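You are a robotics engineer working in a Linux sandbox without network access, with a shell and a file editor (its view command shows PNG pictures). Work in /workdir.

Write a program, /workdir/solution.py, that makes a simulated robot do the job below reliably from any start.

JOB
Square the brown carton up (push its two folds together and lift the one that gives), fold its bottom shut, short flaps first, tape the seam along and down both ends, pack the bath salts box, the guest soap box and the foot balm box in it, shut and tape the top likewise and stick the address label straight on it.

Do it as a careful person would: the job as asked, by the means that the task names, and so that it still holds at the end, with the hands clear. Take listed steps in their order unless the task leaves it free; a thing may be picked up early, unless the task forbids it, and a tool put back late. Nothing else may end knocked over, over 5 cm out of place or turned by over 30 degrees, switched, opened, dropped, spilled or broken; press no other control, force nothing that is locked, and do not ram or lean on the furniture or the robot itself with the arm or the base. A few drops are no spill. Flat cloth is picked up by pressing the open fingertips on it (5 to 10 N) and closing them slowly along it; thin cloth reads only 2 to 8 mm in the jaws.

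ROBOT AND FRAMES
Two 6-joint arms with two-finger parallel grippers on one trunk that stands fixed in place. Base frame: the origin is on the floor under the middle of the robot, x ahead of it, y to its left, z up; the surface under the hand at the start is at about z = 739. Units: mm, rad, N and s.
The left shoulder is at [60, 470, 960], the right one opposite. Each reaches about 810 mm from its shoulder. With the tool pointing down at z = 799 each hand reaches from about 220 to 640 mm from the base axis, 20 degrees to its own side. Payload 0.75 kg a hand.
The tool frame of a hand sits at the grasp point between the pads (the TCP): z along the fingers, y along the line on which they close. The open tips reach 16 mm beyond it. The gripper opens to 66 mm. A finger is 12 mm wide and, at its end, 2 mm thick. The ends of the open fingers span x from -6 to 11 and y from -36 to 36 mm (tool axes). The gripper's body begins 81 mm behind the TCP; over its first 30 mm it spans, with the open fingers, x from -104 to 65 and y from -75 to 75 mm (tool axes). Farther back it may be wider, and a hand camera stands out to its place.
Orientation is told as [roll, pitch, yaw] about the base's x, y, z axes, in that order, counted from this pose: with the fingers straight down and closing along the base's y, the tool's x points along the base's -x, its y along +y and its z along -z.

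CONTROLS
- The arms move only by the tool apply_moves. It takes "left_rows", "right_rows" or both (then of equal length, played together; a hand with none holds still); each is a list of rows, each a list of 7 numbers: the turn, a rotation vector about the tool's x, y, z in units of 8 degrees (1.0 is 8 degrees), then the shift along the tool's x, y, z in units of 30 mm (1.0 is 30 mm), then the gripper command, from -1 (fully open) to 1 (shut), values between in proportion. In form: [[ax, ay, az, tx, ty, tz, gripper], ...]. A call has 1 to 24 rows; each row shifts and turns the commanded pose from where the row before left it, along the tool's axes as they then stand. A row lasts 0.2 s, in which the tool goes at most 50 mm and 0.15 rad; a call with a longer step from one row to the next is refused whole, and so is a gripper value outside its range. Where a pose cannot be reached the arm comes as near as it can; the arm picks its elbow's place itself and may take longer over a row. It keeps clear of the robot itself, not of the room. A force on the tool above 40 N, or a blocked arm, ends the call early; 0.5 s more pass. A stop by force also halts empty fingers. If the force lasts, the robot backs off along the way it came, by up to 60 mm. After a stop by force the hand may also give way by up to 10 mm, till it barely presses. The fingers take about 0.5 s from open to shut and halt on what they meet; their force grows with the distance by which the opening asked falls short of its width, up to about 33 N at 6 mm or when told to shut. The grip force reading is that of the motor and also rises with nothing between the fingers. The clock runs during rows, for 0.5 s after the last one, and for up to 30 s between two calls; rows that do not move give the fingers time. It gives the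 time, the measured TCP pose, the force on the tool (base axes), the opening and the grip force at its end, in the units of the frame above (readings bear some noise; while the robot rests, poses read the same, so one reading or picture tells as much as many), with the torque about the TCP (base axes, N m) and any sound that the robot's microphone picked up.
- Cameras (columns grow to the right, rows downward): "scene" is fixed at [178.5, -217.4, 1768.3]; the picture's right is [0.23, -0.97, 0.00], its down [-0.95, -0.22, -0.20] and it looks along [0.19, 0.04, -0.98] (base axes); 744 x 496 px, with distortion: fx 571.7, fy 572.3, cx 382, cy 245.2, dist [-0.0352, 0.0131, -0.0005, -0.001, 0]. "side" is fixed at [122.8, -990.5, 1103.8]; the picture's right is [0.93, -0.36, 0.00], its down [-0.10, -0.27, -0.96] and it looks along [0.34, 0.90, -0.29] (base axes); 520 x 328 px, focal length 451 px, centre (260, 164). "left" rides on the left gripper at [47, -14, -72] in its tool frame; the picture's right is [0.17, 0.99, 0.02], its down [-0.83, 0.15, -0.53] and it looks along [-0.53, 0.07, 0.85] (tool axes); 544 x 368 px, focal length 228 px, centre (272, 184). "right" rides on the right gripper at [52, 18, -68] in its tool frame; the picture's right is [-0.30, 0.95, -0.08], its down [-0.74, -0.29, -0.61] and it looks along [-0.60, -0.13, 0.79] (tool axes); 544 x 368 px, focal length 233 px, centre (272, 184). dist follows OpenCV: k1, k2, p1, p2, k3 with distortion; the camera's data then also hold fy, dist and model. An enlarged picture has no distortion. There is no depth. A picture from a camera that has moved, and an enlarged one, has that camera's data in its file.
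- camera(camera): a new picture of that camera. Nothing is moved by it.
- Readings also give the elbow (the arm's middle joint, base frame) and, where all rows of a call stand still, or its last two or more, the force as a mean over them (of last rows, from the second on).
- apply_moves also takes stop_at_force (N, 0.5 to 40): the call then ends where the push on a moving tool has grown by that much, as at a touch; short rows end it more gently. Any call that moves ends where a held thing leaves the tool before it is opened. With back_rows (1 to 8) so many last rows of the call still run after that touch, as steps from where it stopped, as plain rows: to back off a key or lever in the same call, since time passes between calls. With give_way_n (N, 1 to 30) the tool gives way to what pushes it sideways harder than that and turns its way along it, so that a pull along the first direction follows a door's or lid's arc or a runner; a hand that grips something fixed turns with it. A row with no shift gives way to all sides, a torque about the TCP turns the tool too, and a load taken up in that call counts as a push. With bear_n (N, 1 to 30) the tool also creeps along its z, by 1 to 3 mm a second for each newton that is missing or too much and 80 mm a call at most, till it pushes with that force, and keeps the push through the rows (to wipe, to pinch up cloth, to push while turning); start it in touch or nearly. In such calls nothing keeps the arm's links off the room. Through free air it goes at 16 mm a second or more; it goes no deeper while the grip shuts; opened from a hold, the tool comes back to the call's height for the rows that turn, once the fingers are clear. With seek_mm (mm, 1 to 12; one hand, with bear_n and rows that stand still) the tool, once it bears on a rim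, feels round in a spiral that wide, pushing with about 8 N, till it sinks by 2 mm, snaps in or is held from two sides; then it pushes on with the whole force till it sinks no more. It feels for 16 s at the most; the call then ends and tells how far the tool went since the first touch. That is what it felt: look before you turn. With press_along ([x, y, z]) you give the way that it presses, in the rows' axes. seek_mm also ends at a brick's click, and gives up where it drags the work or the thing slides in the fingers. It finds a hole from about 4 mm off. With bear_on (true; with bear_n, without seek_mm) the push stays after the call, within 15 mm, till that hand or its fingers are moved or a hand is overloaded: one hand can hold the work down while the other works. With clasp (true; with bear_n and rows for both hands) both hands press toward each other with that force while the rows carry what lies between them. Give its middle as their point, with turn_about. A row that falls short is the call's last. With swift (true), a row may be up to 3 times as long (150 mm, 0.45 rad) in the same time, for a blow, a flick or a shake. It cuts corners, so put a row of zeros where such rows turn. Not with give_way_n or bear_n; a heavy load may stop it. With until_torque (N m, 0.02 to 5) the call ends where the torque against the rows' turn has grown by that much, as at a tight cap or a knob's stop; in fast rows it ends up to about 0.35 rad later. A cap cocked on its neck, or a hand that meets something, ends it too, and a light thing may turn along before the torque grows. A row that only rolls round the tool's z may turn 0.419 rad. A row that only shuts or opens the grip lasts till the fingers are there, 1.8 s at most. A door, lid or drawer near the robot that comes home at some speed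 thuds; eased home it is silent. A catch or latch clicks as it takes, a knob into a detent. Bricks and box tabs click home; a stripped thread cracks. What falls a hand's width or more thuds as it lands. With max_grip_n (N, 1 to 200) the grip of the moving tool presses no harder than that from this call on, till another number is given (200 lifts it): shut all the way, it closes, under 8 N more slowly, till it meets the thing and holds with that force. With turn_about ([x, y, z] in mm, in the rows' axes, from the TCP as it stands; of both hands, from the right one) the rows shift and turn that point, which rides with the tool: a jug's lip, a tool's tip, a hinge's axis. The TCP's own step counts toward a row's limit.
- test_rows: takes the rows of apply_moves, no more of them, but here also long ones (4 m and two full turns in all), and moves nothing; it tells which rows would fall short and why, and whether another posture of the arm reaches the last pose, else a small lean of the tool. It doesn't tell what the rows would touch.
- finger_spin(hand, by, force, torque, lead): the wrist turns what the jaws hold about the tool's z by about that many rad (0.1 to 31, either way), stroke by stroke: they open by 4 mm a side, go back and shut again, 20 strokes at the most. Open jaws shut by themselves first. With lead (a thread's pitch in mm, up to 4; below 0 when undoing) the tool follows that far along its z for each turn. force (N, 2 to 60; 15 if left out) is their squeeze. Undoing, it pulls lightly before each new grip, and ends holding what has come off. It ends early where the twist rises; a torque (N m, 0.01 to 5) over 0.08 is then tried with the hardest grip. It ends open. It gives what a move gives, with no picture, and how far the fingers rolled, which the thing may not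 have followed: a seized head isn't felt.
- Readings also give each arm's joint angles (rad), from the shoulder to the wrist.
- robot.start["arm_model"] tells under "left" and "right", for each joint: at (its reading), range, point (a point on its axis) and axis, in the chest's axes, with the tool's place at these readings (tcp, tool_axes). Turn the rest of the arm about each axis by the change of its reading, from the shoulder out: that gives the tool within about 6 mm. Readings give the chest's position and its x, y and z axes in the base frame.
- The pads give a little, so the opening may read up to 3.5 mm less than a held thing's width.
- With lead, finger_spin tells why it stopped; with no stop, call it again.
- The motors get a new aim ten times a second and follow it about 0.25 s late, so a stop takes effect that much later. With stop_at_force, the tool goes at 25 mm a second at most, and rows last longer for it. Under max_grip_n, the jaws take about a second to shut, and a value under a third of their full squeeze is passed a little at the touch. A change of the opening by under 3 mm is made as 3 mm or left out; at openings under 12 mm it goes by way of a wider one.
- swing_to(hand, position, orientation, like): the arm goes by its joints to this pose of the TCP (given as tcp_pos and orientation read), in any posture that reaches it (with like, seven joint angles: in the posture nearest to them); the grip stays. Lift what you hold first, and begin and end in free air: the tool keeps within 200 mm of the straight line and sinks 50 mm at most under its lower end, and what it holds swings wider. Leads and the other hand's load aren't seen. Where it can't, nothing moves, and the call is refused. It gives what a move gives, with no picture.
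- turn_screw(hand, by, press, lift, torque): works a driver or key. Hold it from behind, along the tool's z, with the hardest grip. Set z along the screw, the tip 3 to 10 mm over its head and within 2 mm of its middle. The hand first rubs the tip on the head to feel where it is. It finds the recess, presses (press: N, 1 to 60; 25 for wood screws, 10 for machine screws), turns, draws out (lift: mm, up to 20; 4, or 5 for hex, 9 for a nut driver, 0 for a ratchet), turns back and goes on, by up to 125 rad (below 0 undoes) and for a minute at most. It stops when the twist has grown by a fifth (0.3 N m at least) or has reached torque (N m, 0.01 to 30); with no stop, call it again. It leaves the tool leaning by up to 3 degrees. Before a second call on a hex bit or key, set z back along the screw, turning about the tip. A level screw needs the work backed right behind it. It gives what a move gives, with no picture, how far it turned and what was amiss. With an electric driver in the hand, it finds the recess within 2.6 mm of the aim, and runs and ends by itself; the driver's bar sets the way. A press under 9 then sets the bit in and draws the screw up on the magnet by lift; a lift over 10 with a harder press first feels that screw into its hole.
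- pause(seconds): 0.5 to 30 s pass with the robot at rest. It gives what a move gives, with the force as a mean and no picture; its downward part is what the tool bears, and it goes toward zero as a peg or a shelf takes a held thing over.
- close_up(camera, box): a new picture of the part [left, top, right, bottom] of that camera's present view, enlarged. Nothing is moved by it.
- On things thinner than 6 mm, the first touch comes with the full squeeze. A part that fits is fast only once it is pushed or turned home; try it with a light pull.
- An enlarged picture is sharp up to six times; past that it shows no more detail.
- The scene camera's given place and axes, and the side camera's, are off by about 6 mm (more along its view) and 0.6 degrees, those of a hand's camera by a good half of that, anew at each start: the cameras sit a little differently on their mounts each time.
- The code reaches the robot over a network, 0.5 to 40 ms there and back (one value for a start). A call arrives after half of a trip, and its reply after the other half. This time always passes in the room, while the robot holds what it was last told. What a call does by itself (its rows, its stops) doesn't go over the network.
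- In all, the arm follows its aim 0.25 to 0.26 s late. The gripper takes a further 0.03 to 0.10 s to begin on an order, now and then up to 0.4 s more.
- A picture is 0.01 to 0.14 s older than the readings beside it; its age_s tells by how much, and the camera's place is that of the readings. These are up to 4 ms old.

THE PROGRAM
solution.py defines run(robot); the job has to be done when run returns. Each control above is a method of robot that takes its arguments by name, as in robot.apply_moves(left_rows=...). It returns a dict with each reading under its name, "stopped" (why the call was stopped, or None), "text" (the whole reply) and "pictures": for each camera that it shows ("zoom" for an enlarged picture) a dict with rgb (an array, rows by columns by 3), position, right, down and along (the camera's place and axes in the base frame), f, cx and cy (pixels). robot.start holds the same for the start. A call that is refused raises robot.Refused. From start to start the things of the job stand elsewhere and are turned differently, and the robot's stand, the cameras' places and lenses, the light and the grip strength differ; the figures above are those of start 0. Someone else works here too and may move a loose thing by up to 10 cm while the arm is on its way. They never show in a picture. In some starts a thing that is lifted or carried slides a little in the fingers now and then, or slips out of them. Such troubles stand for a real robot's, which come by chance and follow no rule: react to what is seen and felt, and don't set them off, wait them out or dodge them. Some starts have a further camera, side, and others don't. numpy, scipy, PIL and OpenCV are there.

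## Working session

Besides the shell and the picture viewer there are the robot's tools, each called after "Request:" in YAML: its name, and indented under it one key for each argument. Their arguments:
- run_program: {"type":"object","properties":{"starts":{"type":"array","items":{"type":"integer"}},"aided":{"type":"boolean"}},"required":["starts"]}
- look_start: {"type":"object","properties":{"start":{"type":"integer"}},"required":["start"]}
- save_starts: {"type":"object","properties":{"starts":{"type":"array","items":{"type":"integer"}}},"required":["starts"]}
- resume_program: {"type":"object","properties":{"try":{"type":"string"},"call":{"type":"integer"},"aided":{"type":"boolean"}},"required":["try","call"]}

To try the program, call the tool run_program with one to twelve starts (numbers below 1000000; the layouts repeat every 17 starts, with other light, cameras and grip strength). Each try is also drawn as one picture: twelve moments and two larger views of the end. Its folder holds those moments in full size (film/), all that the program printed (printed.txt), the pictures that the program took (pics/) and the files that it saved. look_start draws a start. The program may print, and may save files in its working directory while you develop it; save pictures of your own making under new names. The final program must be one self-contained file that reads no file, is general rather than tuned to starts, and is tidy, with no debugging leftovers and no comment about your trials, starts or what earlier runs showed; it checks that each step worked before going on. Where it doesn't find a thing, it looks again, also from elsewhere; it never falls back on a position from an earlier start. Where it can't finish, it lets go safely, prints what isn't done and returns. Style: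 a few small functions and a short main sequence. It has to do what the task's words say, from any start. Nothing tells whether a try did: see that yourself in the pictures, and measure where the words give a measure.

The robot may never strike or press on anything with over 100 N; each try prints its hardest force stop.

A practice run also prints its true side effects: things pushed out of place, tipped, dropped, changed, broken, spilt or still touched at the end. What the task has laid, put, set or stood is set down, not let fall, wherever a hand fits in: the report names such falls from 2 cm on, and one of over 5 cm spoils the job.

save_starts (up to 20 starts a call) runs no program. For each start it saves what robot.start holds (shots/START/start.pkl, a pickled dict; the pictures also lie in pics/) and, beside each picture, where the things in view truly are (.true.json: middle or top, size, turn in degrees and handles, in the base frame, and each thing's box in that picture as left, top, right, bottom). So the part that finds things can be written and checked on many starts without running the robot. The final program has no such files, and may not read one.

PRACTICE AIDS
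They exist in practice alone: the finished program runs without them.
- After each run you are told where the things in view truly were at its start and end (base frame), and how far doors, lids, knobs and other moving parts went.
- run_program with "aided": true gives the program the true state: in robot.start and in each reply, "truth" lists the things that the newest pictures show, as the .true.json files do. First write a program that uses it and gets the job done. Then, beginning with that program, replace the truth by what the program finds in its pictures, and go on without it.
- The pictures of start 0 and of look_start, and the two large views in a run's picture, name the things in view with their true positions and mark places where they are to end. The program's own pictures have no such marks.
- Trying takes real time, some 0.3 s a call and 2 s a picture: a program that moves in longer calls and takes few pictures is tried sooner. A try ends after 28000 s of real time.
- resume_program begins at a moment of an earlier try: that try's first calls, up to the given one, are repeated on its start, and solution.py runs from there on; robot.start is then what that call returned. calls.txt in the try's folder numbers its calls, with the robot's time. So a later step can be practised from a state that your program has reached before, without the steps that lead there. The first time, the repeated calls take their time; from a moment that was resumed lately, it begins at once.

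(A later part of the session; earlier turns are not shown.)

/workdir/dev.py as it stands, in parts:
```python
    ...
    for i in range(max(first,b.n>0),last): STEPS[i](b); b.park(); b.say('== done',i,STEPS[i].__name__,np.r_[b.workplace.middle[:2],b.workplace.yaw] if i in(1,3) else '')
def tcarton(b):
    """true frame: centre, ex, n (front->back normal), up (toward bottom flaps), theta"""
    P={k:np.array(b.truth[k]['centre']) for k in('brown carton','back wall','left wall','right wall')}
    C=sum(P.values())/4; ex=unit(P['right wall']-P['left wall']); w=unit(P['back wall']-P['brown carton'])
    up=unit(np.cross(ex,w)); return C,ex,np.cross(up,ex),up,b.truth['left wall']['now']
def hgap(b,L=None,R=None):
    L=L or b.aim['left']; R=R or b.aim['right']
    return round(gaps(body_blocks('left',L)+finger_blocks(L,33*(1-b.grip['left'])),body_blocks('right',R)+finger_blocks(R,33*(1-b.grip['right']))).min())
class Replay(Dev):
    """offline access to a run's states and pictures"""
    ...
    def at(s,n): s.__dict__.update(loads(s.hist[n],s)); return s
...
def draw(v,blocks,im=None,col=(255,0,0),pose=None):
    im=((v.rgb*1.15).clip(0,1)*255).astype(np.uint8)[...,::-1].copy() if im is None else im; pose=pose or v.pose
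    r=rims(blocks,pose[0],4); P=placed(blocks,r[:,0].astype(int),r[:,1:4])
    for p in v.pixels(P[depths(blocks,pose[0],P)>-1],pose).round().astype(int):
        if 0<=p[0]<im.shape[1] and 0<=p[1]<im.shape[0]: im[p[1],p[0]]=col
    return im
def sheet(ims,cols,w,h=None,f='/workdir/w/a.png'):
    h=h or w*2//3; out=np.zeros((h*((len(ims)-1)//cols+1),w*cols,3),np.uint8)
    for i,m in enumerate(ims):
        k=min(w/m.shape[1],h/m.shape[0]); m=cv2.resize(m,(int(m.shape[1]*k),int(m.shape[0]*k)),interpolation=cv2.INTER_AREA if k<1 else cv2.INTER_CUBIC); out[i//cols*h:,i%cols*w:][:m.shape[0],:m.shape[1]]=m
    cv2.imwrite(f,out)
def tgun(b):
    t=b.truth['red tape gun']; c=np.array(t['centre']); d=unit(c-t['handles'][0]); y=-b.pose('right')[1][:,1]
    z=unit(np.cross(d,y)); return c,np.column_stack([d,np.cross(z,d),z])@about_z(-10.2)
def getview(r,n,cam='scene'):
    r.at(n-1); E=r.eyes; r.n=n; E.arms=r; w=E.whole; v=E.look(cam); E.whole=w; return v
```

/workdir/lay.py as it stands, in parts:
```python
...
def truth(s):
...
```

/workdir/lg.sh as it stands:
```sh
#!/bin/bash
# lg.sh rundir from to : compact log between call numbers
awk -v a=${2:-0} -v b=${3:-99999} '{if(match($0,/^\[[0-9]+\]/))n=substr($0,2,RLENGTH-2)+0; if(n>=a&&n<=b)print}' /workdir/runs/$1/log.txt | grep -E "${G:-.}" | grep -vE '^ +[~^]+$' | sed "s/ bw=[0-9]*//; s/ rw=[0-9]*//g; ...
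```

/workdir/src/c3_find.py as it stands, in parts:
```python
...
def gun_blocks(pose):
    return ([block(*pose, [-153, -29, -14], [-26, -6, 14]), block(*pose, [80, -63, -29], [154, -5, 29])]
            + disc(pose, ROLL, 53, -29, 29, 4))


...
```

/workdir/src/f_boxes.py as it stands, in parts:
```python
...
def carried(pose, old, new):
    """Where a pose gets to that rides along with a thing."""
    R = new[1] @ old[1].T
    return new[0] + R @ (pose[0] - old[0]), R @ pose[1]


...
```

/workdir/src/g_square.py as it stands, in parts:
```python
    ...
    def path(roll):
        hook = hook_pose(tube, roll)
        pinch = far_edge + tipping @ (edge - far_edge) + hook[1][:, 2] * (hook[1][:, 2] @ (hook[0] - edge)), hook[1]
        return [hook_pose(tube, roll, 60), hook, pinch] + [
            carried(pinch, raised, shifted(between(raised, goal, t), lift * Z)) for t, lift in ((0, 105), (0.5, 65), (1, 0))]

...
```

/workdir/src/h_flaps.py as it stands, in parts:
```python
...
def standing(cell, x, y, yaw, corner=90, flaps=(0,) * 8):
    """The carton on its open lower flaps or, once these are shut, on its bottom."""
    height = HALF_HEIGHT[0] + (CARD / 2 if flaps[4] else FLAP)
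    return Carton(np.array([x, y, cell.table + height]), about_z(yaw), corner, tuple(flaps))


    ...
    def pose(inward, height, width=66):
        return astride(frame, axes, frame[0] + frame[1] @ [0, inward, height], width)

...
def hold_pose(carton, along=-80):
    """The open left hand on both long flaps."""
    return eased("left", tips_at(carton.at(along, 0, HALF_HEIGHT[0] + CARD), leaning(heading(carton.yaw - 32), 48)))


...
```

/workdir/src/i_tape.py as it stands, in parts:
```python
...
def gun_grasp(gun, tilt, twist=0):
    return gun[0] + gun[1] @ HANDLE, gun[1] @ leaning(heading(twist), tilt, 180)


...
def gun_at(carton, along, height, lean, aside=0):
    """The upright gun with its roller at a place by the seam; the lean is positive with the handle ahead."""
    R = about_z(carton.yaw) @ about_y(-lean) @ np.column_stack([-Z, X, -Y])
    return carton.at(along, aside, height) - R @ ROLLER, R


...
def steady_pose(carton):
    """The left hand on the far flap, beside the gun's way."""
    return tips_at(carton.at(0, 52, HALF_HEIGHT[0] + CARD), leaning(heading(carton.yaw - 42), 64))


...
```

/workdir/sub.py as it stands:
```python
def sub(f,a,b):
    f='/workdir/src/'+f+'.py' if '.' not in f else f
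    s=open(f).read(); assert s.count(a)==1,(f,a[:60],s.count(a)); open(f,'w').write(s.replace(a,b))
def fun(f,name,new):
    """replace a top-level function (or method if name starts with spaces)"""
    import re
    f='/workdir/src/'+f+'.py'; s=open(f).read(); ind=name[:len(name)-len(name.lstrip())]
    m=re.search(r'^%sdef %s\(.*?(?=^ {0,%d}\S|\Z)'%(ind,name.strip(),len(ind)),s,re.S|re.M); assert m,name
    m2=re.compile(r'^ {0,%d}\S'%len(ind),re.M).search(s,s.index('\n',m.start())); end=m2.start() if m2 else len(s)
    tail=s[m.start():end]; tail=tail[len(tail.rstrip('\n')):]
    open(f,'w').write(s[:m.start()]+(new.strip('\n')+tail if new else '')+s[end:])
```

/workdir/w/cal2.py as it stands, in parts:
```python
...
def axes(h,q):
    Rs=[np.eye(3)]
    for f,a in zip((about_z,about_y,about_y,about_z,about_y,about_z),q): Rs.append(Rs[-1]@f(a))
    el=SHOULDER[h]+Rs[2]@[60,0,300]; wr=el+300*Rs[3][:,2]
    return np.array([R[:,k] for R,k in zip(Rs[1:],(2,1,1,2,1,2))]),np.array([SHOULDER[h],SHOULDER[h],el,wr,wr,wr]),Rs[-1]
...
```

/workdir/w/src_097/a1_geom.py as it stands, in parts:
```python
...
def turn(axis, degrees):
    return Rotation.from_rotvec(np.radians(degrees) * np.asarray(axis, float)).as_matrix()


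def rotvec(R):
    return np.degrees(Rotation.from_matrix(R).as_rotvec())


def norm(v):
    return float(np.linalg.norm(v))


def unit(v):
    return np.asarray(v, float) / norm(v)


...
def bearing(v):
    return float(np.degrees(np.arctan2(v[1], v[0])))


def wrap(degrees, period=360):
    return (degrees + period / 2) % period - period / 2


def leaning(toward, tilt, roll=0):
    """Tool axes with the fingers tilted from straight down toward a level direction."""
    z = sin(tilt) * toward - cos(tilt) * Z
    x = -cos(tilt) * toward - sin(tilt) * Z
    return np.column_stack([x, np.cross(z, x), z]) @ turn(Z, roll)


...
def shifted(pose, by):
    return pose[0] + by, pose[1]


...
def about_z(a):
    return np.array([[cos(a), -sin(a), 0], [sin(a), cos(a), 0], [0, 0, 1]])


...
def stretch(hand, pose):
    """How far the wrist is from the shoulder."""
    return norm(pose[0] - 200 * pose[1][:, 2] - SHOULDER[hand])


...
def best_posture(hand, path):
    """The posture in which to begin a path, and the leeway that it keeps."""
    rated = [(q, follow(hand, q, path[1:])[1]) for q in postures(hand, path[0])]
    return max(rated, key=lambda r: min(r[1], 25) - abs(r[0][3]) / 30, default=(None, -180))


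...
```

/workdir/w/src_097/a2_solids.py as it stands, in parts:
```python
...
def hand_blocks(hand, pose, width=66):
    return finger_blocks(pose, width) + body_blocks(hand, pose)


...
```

View /workdir/w/a.png

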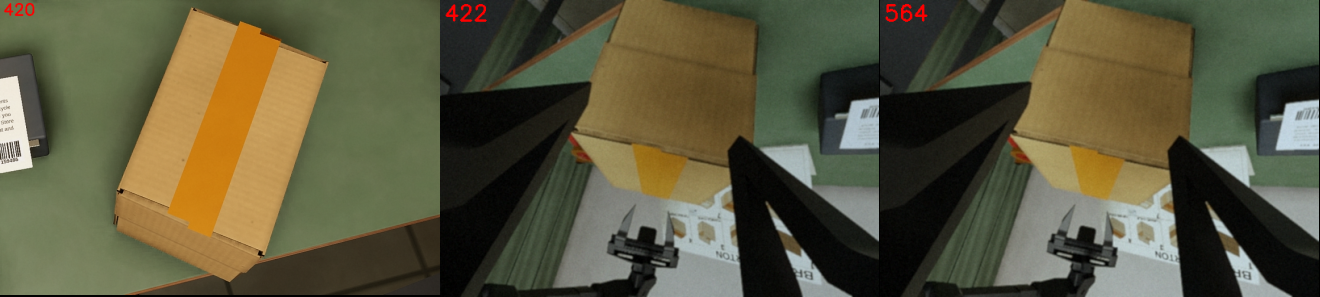

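```bash
cd /workdir; for s in "23 262 310" "24 425 480" "26 505 630" "19 225 281"; do set -- $s; echo "## $1"; W=140 ./lg.sh 103_start$1 $2 $3 | grep -v '^ ' | tr '\n' ';' | sed 's/np.float64//g; s/np.int64//g; s/(the readings are from after the stop); *[a-z ]*//g'; echo; done
```

```text
## 23
[264] squeezed 70 [9 32 54] bbf=31 fbf=26 | [362 -243 873 -41 90];[265] long [1 48 6] [45 63 4] btf=5 ftf=-4 | [369 -237 873 -42 90];[267] seen 1 [426 -174 -41 88 90 90 90 90] [86] [422 -182 873] btf=6 ftf=-4;[274] seen 1 [423 -178 -41 87 90 90 90 90] [78] [419 -185 873] btf=2 | [366 -240 873 -42 90];[274] held [-84 3 55] [(98) (80)] btf=2;[277] gun (array([-4 3 0]) (6283854087050985)) [85];[287] seen 1 [423 -178 -41 87 90 90 90 90] [76] [419 -185 873] btf=2;[288] hold [-56 -18 -8] [1 -49 -1] [65];[290] STOP ['stopped in row 3 (right hand): the force on the tool passed its limit at 40 N ;[292] rip;[293] STOP ['right hand out of reach approached as far as the arm can: row 8 (row 8: the arm is stretched; short by 10 mm and 0 rad)'];[297] hold [-49 -19 -9] [0 -49 -1] [49];[297] felt 2;[298] STOP ['stopped in row 3 (right hand): the force on the tool passed its limit at 40 N ;[303] snap;[309] Traceback (most recent call last):;dev.Failed: the tape would not stick;[309] END t 595 real 662;
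## 24
[425] 23 [0 13 -28] rtf=146 | [454 -110 783 -51 90];[429] seen 1 [396 -160 -51 91 0 91 0 95] [97] [395 -159 783];[434] squeezed 69 [9 32 55] btf=27 ftf=29 | [445 -108 783 -48 90];[435] long [-2 0 -6] [47 60 4] ftf=31;[437] seen 1 [390 -161 -48 91 90 90 90 90] [94] [389 -160 783] ftf=32 rtf=95;[444] seen 1 [392 -160 -48 91 90 90 90 90] [97] [390 -159 783] ltf=95 rtf=94 | [447 -107 783 -48 90];[444] held [-80 -3 55] [(96) (84)] ltf=95 rtf=94;[447] gun (array([0 0 0]) (-02652795222241445)) [73];[458] seen 1 [392 -160 -48 91 90 90 90 90] [97] [390 -159 783] ltf=95;[459] hold [-53 -18 -10] [-0 -50 -0] [69];[461] rip;[462] rip rip;[463] rip rip;[467] hold [-53 -18 -9] [-0 -62 -0] [15];[467] felt -2;[468] rip;[472] snap;[477] Traceback (most recent call last):;dev.Failed: the tape would not stick;[477] END t 1016 real 1150;
## 26
[507] squeezed 66 [9 34 55] btf=28 ftf=28 | [435 -107 792 -49 90];[508] long [-4 5 3] [45 61 2] ftf=26;[510] seen 1 [386 -158 -48 92 90 90 90 90] [77] [380 -160 792] ftf=26;[517] seen 1 [386 -156 -48 92 90 90 90 90] [89] [380 -160 792];[517] held [-80 -2 53] [(77) (100)];[520] gun (array([1 -1 0]) (-1149195049857332)) [88];[530] seen 1 [386 -156 -48 92 90 90 90 90] [85] [380 -160 792];[531] hold [-54 -18 -12] [0 -49 -0] [58];[533] rip;[534] rip;[535] rip rip;[539] hold [-57 -18 -8] [-1 -44 0] [61];[539] felt -7;[540] rip;[544] snap rip;[545] rip;[546] rip snap rip;[547] snap;[565] seen 1 [392 -160 -48 93 90 90 90 90] [75] [386 -162 792] | [441 -109 792 -48 90];[566] tape [-50 -49 -50 0 1 1 1 1 1 2 -25 -49 -49 -50 -49 -49 -50 -49 -49 -48 -49];[568] tape [-36 -34 -33 -33 -33 -32 -31];[569] tape [-28 -28 -28 -28 -27 -27 -27];[570] shown [(0666666666666666) (1) (1)];[574] squeezed 66 [7 27 55];[575] long [-0 47 6] [46 61 2] | [443 -107 792 -47 90];[577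] seen 1 [395 -159 -47 92 90 90 90 90] [91] [389 -161 792];[584] seen 1 [395 -158 -47 92 90 90 90 90] [82] [389 -161 792];[584] held [-81 -2 54] [(50) (96)];[587] gun (array([9 0 0]) (-0989654864541949)) [87];[591] STOP ['stopped in row 10 (right hand): the held thing left the tool; the commanded pose is now the measured one'];[600] gun (array([4 -2 0]) (-0597512879913428)) [92];[609] seen 1 [395 -158 -47 93 90 90 90 90] [81] [389 -161 792];[610] hold [-54 -18 -12] [-0 -49 -0] [57];[612] rip;[613] rip;[614] rip rip;[618] hold [-58 -17 -11] [-1 -46 1] [65];[618] felt -8;[619] rip snap rip;[623] rip;[628] Traceback (most recent call last):;dev.Failed: the tape would not stick;[628] END t 1289 real 1460;
## 19
[225] seen 1 [415 -178 -42 87 90 90 90 90] [84] [421 -178 859] btf=5 ftf=-4;[232] seen 1 [412 -182 -42 87 90 90 90 90] [87] [418 -181 860] btf=2 | [365 -236 860 -42 90];[232] held [-83 3 54] [(83) (99)] btf=2;[235] gun (array([-5 -3 0]) (-0547932379668669)) [88];[245] seen 1 [412 -182 -42 87 90 90 90 90] [87] [418 -181 860] btf=2;[246] hold [-49 -18 -15] [0 -49 -0] [59];[248] rip;[249] rip rip;[250] rip;[254] hold [-54 -17 -10] [-0 -36 -0] [48];[254] felt 2;[255] rip snap;[259] rip;[260] rip;[261] rip;[262] snap;[280] seen 1 [411 -183 -42 87 90 90 90 90] [89] [417 -182 860];[281] tape [-38 -38 -38 -0 0 1 1 0 0 1 1 -0 -23 -45 -45 -45 -45 -45 -44 -45 -46];[281] t): STEPS[i](b); b.park(); b.say('== done',i,STEPS[i].__name__,np.r_[b.workplace.middle[:2],b.workplace.yaw] if i in(1,3) else '');dev.Failed: a place is out of reach;[281] END t 593 real 678;
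```

```bash
cd /workdir && export OMP_NUM_THREADS=1 && cat > w/g1.py <<'E'
import sys; sys.path[:0]=['/workdir']
from dev import *
import re
np.set_printoptions(precision=0)
ims=[]
for d in sorted(glob.glob('/workdir/runs/%s*'%sys.argv[1])):
    ns=[int(m) for m in re.findall(r'\[(\d+)\] hold',open(d+'/log.txt').read())]
    if not ns: continue
    r=Replay(d)
    for n in ns:
        r.at(n); t=r.truth['red tape gun']; T=tgun(r); hand=r.pose('right'); true=carried(hand,T,ORIGIN)
        line=re.search(r'\[%d\] hold (.*)'%n,open(d+'/log.txt').read())[1]; v=[float(x) for x in re.findall(r'-?\d+\.?\d*',line)]
        hold=np.array(v[:3]),turn(v[3:6],1)@leaning(X,0,180); G=carried(ORIGIN,hold,hand); c=r.carton
        print(d[-2:],n,n-t['n'],'true',true[0],round(rotvec(true[1]@leaning(X,0,180).T)[1]),'est',hold[0],round(v[4]),round(v[6]),'roller true',c.axes.T@(T[0]+T[1]@ROLLER-c.middle),'est-true',c.axes.T@(G[0]+G[1]@ROLLER-T[0]-T[1]@ROLLER))
        if f'{d[-2:]}:{n}' in sys.argv[2:]:
            B=r.dbg[1]; vw=getview(r,n); ims.append(draw(vw,B))
if ims: sheet(ims,3,460,460)
E
python3 w/g1.py 103 19:246 19:254 24:467 26:531 26:539 21:393 | sed 's/\. */ /g; s/  */ /g'
```

```text
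19 246 0 true [-52 -23 -7 ] -50 est [-50 -18 -15 ] -50 60 roller true [158 29 66 ] est-true [-4 -9 2 ]
19 254 0 true [-54 -23 -7 ] -48 est [-54 -18 -10 ] -36 48 roller true [45 13 63 ] est-true [ -5 -44 6 ]
20 211 0 true [-55 -16 -9 ] -48 est [-56 -18 -16 ] -46 69 roller true [152 25 66 ] est-true [ 0 -12 -2 ]
20 219 0 true [-55 -16 -10 ] -45 est [-54 -17 -14 ] -44 70 roller true [34 7 66 ] est-true [ 1 -9 1 ]
20 466 0 true [-56 -16 -8 ] -48 est [-56 -18 -15 ] -47 74 roller true [151 19 65 ] est-true [ 1 -12 -1 ]
20 474 0 true [-55 -16 -10 ] -45 est [-56 -17 -14 ] -44 62 roller true [35 10 67 ] est-true [ 1 -9 -1 ]
21 385 0 true [-63 -15 -9 ] -51 est [-61 -18 -10 ] -51 76 roller true [146 31 59 ] est-true [ 3 -1 1 ]
21 393 0 true [-63 -15 -9 ] -49 est [-60 -17 -8 ] -49 64 roller true [38 3 63 ] est-true [ 3 -0 3 ]
21 453 0 true [-55 -15 -8 ] -51 est [-53 -18 -10 ] -51 80 roller true [154 31 65 ] est-true [ 3 -0 0 ]
21 461 0 true [-54 -15 -9 ] -50 est [-52 -17 -8 ] -49 59 roller true [40 2 62 ] est-true [2 0 2 ]
21 527 0 true [-57 -15 -5 ] -54 est [-56 -18 -6 ] -53 78 roller true [152 43 64 ] est-true [ 4 -2 -2 ]
21 535 0 true [-56 -15 -5 ] -53 est [-51 -18 -3 ] -50 62 roller true [38 6 63 ] est-true [ 5 -5 5 ]
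23 288 0 true [-55 -22 -22 ] -49 est [-56 -18 -9 ] -49 66 roller true [155 13 64 ] est-true [-3 11 1 ]
23 297 0 true [-49 -24 -23 ] -50 est [-49 -19 -10 ] -49 50 roller true [121 -9 66 ] est-true [-2 9 3 ]
24 219 0 true [-54 -16 -14 ] -48 est [-55 -19 -14 ] -48 58 roller true [149 18 68 ] est-true [ 1 -1 -2 ]
24 227 0 true [-54 -15 -14 ] -47 est [-55 -19 -14 ] -48 0 roller true [38 5 62 ] est-true [ 3 2 -2 ]
24 459 0 true [-53 -17 -10 ] -50 est [-54 -19 -10 ] -50 69 roller true [152 18 66 ] est-true [ 2 1 -2 ]
24 467 0 true [-52 -15 -10 ] -49 est [-54 -18 -10 ] -62 15 roller true [38 1 63 ] est-true [ 4 47 2 ]
26 281 0 true [-57 -16 -13 ] -45 est [-51 -19 -11 ] -44 58 roller true [146 7 66 ] est-true [6 1 3 ]
26 289 0 true [-56 -15 -12 ] -45 est [-52 -19 -11 ] -43 38 roller true [35 6 59 ] est-true [ 8 -3 3 ]
26 531 0 true [-57 -16 -16 ] -49 est [-54 -18 -13 ] -50 58 roller true [149 12 64 ] est-true [4 6 2 ]
26 539 0 true [-56 -15 -15 ] -49 est [-58 -18 -8 ] -45 61 roller true [38 4 60 ] est-true [ 5 -6 -1 ]
26 610 0 true [-56 -16 -16 ] -49 est [-54 -18 -13 ] -49 58 roller true [146 13 65 ] est-true [3 5 1 ]
26 618 0 true [-56 -15 -15 ] -48 est [-59 -18 -11 ] -46 65 roller true [36 2 60 ] est-true [ 3 -1 -2 ]
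```

View /workdir/w/a.png

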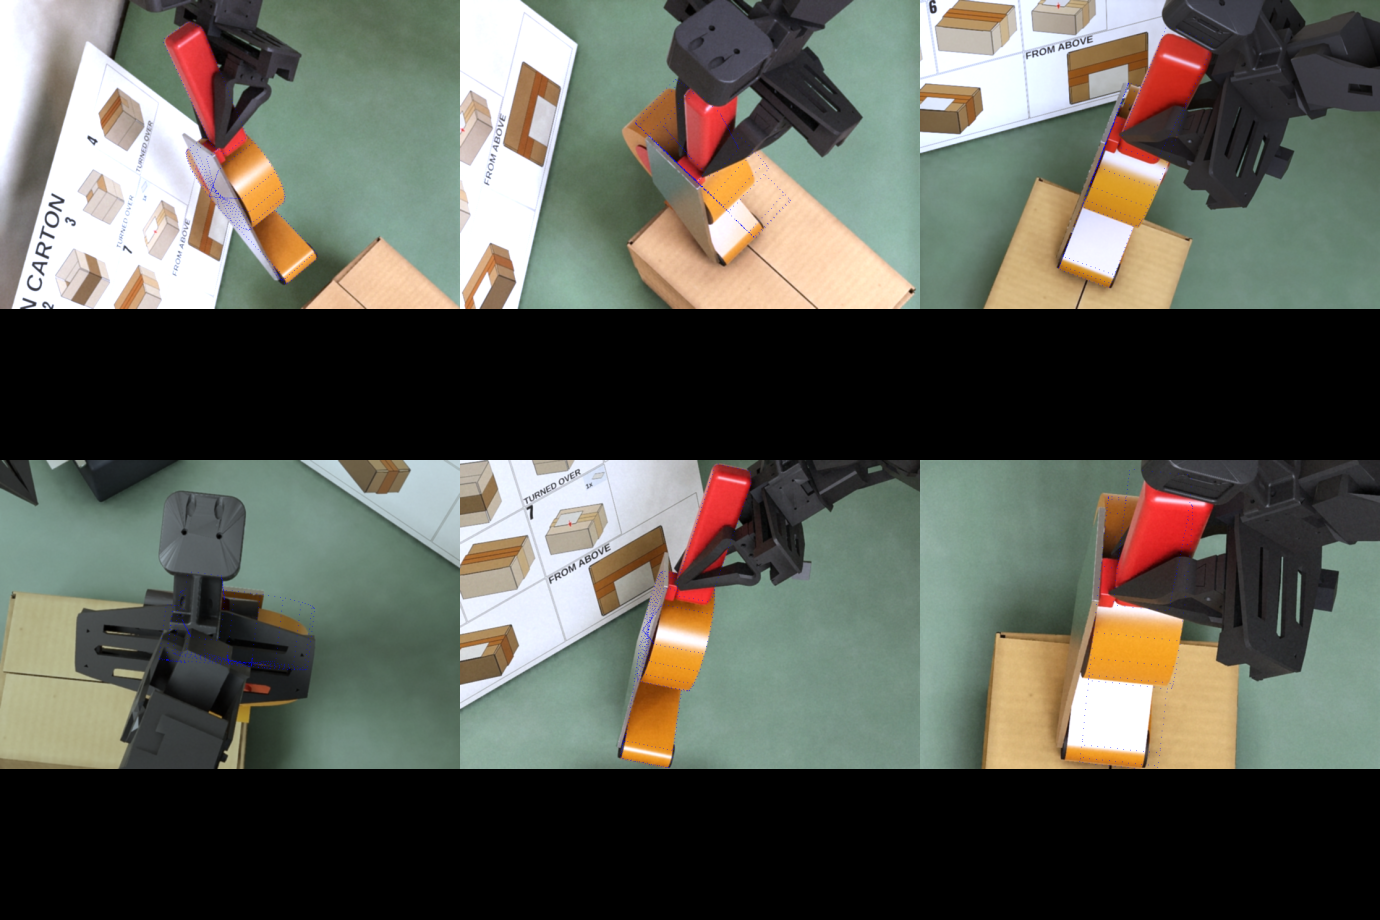

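```bash
cd /workdir && export OMP_NUM_THREADS=1 && python3 - <<'E'
from sub import *
s=open('dev.py').read()
a=s.index('def tcarton'); b=s.index('def hgap')
s=s[:a]+'''def tcarton(b):
    """true frame: centre, ex, n (front->back normal), up (toward bottom flaps), theta"""
    P={k:np.array(b.truth[k]['centre']) for k in('brown carton','back wall','left wall','right wall') if k in b.truth}
    if len(P)<3: return 0*Z,X,Y,Z,0
    if 'brown carton' in P and 'back wall' in P: C=(P['brown carton']+P['back wall'])/2
    else: C=(P['left wall']+P['right wall'])/2
    ex=unit(C-P['left wall'] if 'left wall' in P else P['right wall']-C); w=unit(P['back wall']-C if 'back wall' in P else C-P['brown carton'])
    up=unit(np.cross(ex,w)); return C,ex,np.cross(up,ex),up,0
'''+s[b:]
open('dev.py','w').write(s)
E
cat > w/g2.py <<'E'
"""g2.py run a b : roller per call"""
import sys; sys.path[:0]=['/workdir']
from dev import *
np.set_printoptions(precision=0)
r=Replay(sys.argv[1]); last=0
for n in range(int(sys.argv[2]),int(sys.argv[3])+1):
    if n in r.pics or n not in r.hist: continue
    r.at(n); c=r.carton; T=tgun(r); C=tcarton(r); A=about_z(c.yaw+wrap(bearing(C[1])-c.yaw,180)); f=lambda h:(lambda G:c.axes.T@(G[0]+G[1]@ROLLER-c.middle))(carried(ORIGIN,r.gun_hold,h))
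    if norm(r.aim['right'][0]-last)<.1: continue
    last=r.aim['right'][0]; d=A.T@T[1][:,0]
    print(n,'cmd',f(r.aim['right']),'est',f(r.pose('right')),'true',A.T@(T[0]+T[1]@ROLLER-C[0]),'lean %.0f %.0f'%(bearing([-d[2],d[0]]),57*d[1]),'F',A.T@r.now['right_force'],'M',10*A.T@r.now['right_moment'],'s %.0f'%stretch('right',r.pose('right')),'C',A.T@(C[0]-c.middle))
E
(python3 w/g2.py 103_start26 529 552; python3 w/g2.py 103_start21 392 410; python3 w/g2.py 103_start20 218 236) | sed 's/\. */ /g; s/  */ /g; s/\[ /[/g; s/ \]/]/g'; for s in 19 20 21 23 24 26; do grep -B1 -A3 squeezed runs/103_start$s/log.txt | grep seen | awk -F'[][]' '{split($4,a," "); printf "%.0f %.0f %.0f > ",a[1],a[2],a[3]} NR%3==0{printf "| "}'; echo; done
```

```text
529 cmd [148 -0 66] est [150 -1 64] true [151 17 68] lean -24 7 F [-4 -4 -4] M [-1 -0 2] s 469 C [-3 -6 -4]
532 cmd [130 -0 22] est [132 -2 20] true [131 -1 22] lean -42 -0 F [-6 -6 -4] M [0 -3 -1] s 512 C [-1 -6 -4]
533 cmd [104 -0 24] est [126 -3 20] true [126 -2 19] lean -40 1 F [13 7 -6] M [-0 -7 2] s 497 C [-1 -6 -4]
535 cmd [40 0 51] est [42 10 62] true [39 10 64] lean -0 1 F [2 6 1] M [-2 3 0] s 415 C [-1 -6 -4]
540 cmd [-70 -0 51] est [-63 9 66] true [-69 19 65] lean 23 6 F [3 -3 4] M [1 -3 2] s 423 C [5 -4 -4]
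544 cmd [-122 0 40] est [-124 -0 36] true [-128 8 37] lean 59 3 F [6 -4 -4] M [-1 4 1] s 524 C [5 -4 -4]
545 cmd [-96 0 44] est [-116 -1 37] true [-125 5 33] lean 56 4 F [-12 5 -6] M [-1 8 -2] s 505 C [5 -4 -4]
546 cmd [-94 0 14] est [-113 1 10] true [-125 4 4] lean 49 3 F [-11 7 -6] M [1 7 -1] s 488 C [5 -4 -4]
547 cmd [-94 -0 14] est [-112 1 11] true [-126 6 5] lean 40 4 F [-10 6 -7] M [1 6 -1] s 467 C [5 -4 -4]
548 cmd [-151 0 106] est [-152 1 107] true [-168 10 104] lean 26 4 F [-1 1 -8] M [1 2 1] s 503 C [5 -4 -4]
392 cmd [40 0 51] est [42 8 64] true [39 6 63] lean -0 1 F [3 6 6] M [-1 3 0] s 469 C [-2 -3 -1]
394 cmd [-70 0 51] est [-62 3 63] true [-56 1 63] lean 25 0 F [3 -3 2] M [0 -4 2] s 455 C [-1 -4 -1]
398 cmd [-122 -0 40] est [-117 -3 52] true [-108 -4 62] lean 67 -1 F [2 -1 3] M [-1 -6 1] s 512 C [-2 -4 -1]
399 cmd [-96 -0 44] est [-95 -2 52] true [-84 -5 64] lean 66 -1 F [-8 6 1] M [-1 -4 -2] s 497 C [-2 -4 -1]
400 cmd [-94 0 14] est [-86 3 42] true [-68 1 64] lean 67 0 F [-7 5 8] M [2 -15 -1] s 480 C [-2 -4 -1]
401 cmd [-94 0 14] est [-83 5 44] true [-63 6 63] lean 58 2 F [-6 4 10] M [1 -16 -2] s 469 C [-2 -4 -1]
402 cmd [-94 0 14] est [-84 8 46] true [-61 7 63] lean 52 2 F [-5 2 11] M [1 -15 -2] s 462 C [-2 -4 -1]
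403 cmd [-94 0 14] est [-83 11 47] true [-55 7 64] lean 47 2 F [-6 3 13] M [0 -15 -2] s 454 C [-1 -4 -1]
404 cmd [-151 0 106] est [-153 -3 102] true [-160 1 96] lean 26 1 F [-1 0 -7] M [1 2 1] s 527 C [-2 -5 -1]
409 cmd [90 0 121] est [93 -3 120] true [94 3 115] lean -7 2 F [-5 -6 -10] M [1 -1 -1] s 530 C [-2 -5 -1]
218 cmd [40 -0 51] est [41 7 64] true [33 4 64] lean -2 1 F [3 6 4] M [-2 3 1] s 463 C [1 2 2]
220 cmd [-70 -0 51] est [-63 7 65] true [-60 8 64] lean 25 1 F [1 -3 2] M [1 -2 2] s 434 C [0 1 2]
224 cmd [-122 0 40] est [-127 -2 35] true [-126 -3 34] lean 60 -0 F [-0 0 -2] M [-0 5 1] s 477 C [0 1 2]
225 cmd [-96 0 44] est [-118 -2 38] true [-125 -7 29] lean 55 -0 F [-12 6 -5] M [-0 9 -2] s 461 C [0 1 2]
226 cmd [-94 -0 14] est [-114 -0 7] true [-125 -8 -6] lean 48 -1 F [-9 6 -7] M [2 7 0] s 444 C [0 1 2]
227 cmd [-94 -0 14] est [-114 -2 7] true [-127 -8 -4] lean 39 -1 F [-9 6 -6] M [1 7 -1] s 435 C [0 1 2]
228 cmd [-151 0 106] est [-154 1 105] true [-169 -4 97] lean 25 -2 F [-1 2 -7] M [2 2 1] s 499 C [0 1 2]
233 cmd [90 0 121] est [95 -3 123] true [90 9 120] lean -9 2 F [-5 -5 -10] M [1 -1 -0] s 529 C [0 1 2]
236 cmd [541 -155 -10] est [542 -158 -13] true [536 -157 -26] lean 41 13 F [-11 -6 -7] M [-1 0 -0] s 575 C [0 1 2]
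406 -178 -47 > 415 -179 -42 > 412 -182 -42 > | 
394 -174 -48 > 407 -171 -41 > 402 -175 -41 > | 396 -160 -53 > 395 -157 -50 > 
385 -171 -48 > 395 -170 -43 > 391 -173 -43 > | 396 -172 -43 > 391 -172 -43 > 396 -172 -43 > | 391 -172 -43 > 
419 -178 -48 > 426 -175 -41 > 423 -178 -41 > | 
401 -169 -47 > 412 -170 -42 > 410 -173 -42 > | 397 -160 -52 > 391 -162 -49 > 392 -160 -48 > | 
396 -171 -48 > 403 -172 -43 > 401 -173 -43 > | 393 -157 -52 > 387 -158 -49 > 386 -157 -48 > | 395 -159 -47 > 396 -158 -47 > 
```

```bash
cd /workdir && export OMP_NUM_THREADS=1 && (python3 w/g2.py 103_start23 286 294; python3 w/g2.py 103_start19 244 251; python3 w/g2.py 103_start24 217 224) | sed 's/\. */ /g; s/  */ /g; s/\[ /[/g; s/ \]/]/g'; cat > w/g3.py <<'E'
import sys; sys.path[:0]=['/workdir']
from dev import *
class C: table=738
hold=shifted(gun_grasp(ORIGIN,49),[-9,0,-7])
for up in 0,1:
  for x,y,yaw in [(423,-178,-41),(412,-182,-42),(402,-175,-41),(402,-175,-46),(402,-175,-50),(402,-175,-54),(412,-175,-50),(402,-160,-50)] if not up else [(395,-157,-50),(400,-165,-46),(400,-165,-50),(400,-165,-54),(410,-165,-50)]:
    c=standing(C,x,y,yaw,90,(90,)*4+(90*up,)*4)
    P=[carried(hold,ORIGIN,gun_at(c,*s)) for s in [READY[1],(END+4,22,-43),UP_AND_OVER[1],(-END-10,40,61),(-END,0,58),BACK_ABOVE[0]]]
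    S=steady_pose(c); H=hold_pose(c)
    print(up,x,y,yaw,[round(stretch('right',p)) for p in P],'trunk',[round(gap(hand_blocks('right',p),TRUNK)) for p in P[3:]],'left',round(stretch('left',S)),round(stretch('left',H)),'aa',[round(gap(hand_blocks('right',p),hand_blocks('left',S,0))) for p in P[3:]],'gun',[round(gap(gun_blocks(carried(ORIGIN,hold,p)),hand_blocks('left',S,0))) for p in P[3:]],round(best_posture('right',P[:1])[1]))
E
python3 w/g3.py
```

```text
286 cmd [148 -0 66] est [150 -2 66] true [152 23 66] lean -24 7 F [-9 -7 -8] M [-1 -1 1] s 577 C [2 -13 -3]
289 cmd [130 0 22] est [134 1 20] true [137 1 25] lean -43 1 F [-6 -3 -4] M [0 -3 -2] s 604 C [2 -8 -3]
290 cmd [127 -8 -14] est [127 -8 -14] true [129 -9 -13] lean -43 -1 F [-8 -6 -5] M [2 -2 -1] s 592 C [2 -8 -3]
291 cmd [100 0 24] est [120 -5 23] true [124 -5 23] lean -41 1 F [17 10 -3] M [-1 -5 1] s 585 C [-0 -9 -1]
292 cmd [96 -0 24] est [119 -5 24] true [125 -5 22] lean -40 1 F [18 9 -1] M [-1 -6 1] s 582 C [-2 -9 -0]
293 cmd [111 0 66] est [111 0 66] true [126 4 63] lean -44 1 F [-5 -2 -4] M [1 -3 -2] s 605 C [-5 -10 2]
244 cmd [148 -0 66] est [150 -2 65] true [155 22 67] lean -24 8 F [-9 -6 -8] M [0 -2 -1] s 557 C [4 1 -1]
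247 cmd [130 -0 22] est [132 -3 19] true [130 1 17] lean -42 1 F [-11 -7 -5] M [0 -3 -2] s 586 C [4 5 -1]
248 cmd [104 0 24] est [125 -6 17] true [125 -4 13] lean -41 2 F [17 9 -4] M [-1 -7 0] s 570 C [4 5 -1]
250 cmd [40 -0 51] est [42 8 67] true [42 7 63] lean -0 1 F [3 5 6] M [-3 4 1] s 471 C [4 5 -1]
217 cmd [148 0 66] est [149 -0 65] true [149 16 68] lean -25 6 F [-6 -5 -6] M [-0 0 1] s 553 C [-2 -4 -1]
220 cmd [130 0 22] est [132 -1 19] true [132 -4 21] lean -42 -1 F [-10 -8 -4] M [0 -3 -1] s 581 C [-2 0 -1]
221 cmd [104 -0 24] est [123 -5 18] true [125 -6 18] lean -41 1 F [15 8 -4] M [-0 -6 0] s 563 C [-3 -0 -1]
223 cmd [40 0 51] est [41 7 60] true [42 3 63] lean 1 1 F [3 6 3] M [-1 3 1] s 465 C [-3 -0 -1]
0 423 -178 -41 [604, 603, 608, 501, 480, 477] trunk [153, 123, 184] left 563 523 aa [139, 124, 110] gun [26, 26, 22] -180
0 412 -182 -42 [589, 587, 592, 504, 483, 479] trunk [153, 123, 184] left 561 521 aa [139, 124, 110] gun [26, 26, 22] 24
0 402 -175 -41 [584, 582, 588, 506, 484, 479] trunk [153, 123, 184] left 547 511 aa [141, 124, 110] gun [26, 26, 22] 26
0 402 -175 -46 [558, 554, 561, 537, 515, 506] trunk [153, 123, 184] left 561 512 aa [129, 124, 110] gun [26, 26, 22] 35
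0 402 -175 -50 [536, 532, 538, 561, 539, 527] trunk [153, 123, 184] left 574 515 aa [104, 105, 108] gun [26, 26, 22] 40
0 402 -175 -54 [513, 508, 516, 584, 562, 548] trunk [153, 124, 186] left 587 519 aa [80, 81, 96] gun [26, 26, 22] 46
0 412 -175 -50 [545, 541, 548, 560, 539, 528] trunk [153, 124, 184] left 581 520 aa [101, 102, 105] gun [26, 26, 22] 38
0 402 -160 -50 [534, 529, 536, 575, 554, 541] trunk [153, 123, 184] left 563 503 aa [99, 101, 104] gun [26, 26, 22] 41
1 395 -157 -50 [504, 505, 507, 565, 546, 520] trunk [78, 50, 111] left 554 486 aa [102, 104, 105] gun [26, 26, 22] 39
1 400 -165 -46 [533, 535, 536, 532, 513, 490] trunk [78, 48, 109] left 550 492 aa [126, 124, 110] gun [26, 26, 22] 33
1 400 -165 -50 [510, 511, 513, 557, 538, 512] trunk [78, 50, 111] left 563 495 aa [103, 104, 106] gun [26, 26, 22] 38
1 400 -165 -54 [486, 486, 489, 581, 562, 534] trunk [78, 50, 116] left 576 500 aa [77, 81, 85] gun [26, 26, 22] 42
1 410 -165 -50 [519, 521, 523, 556, 538, 513] trunk [78, 50, 113] left 570 501 aa [99, 101, 103] gun [26, 26, 22] 36
```

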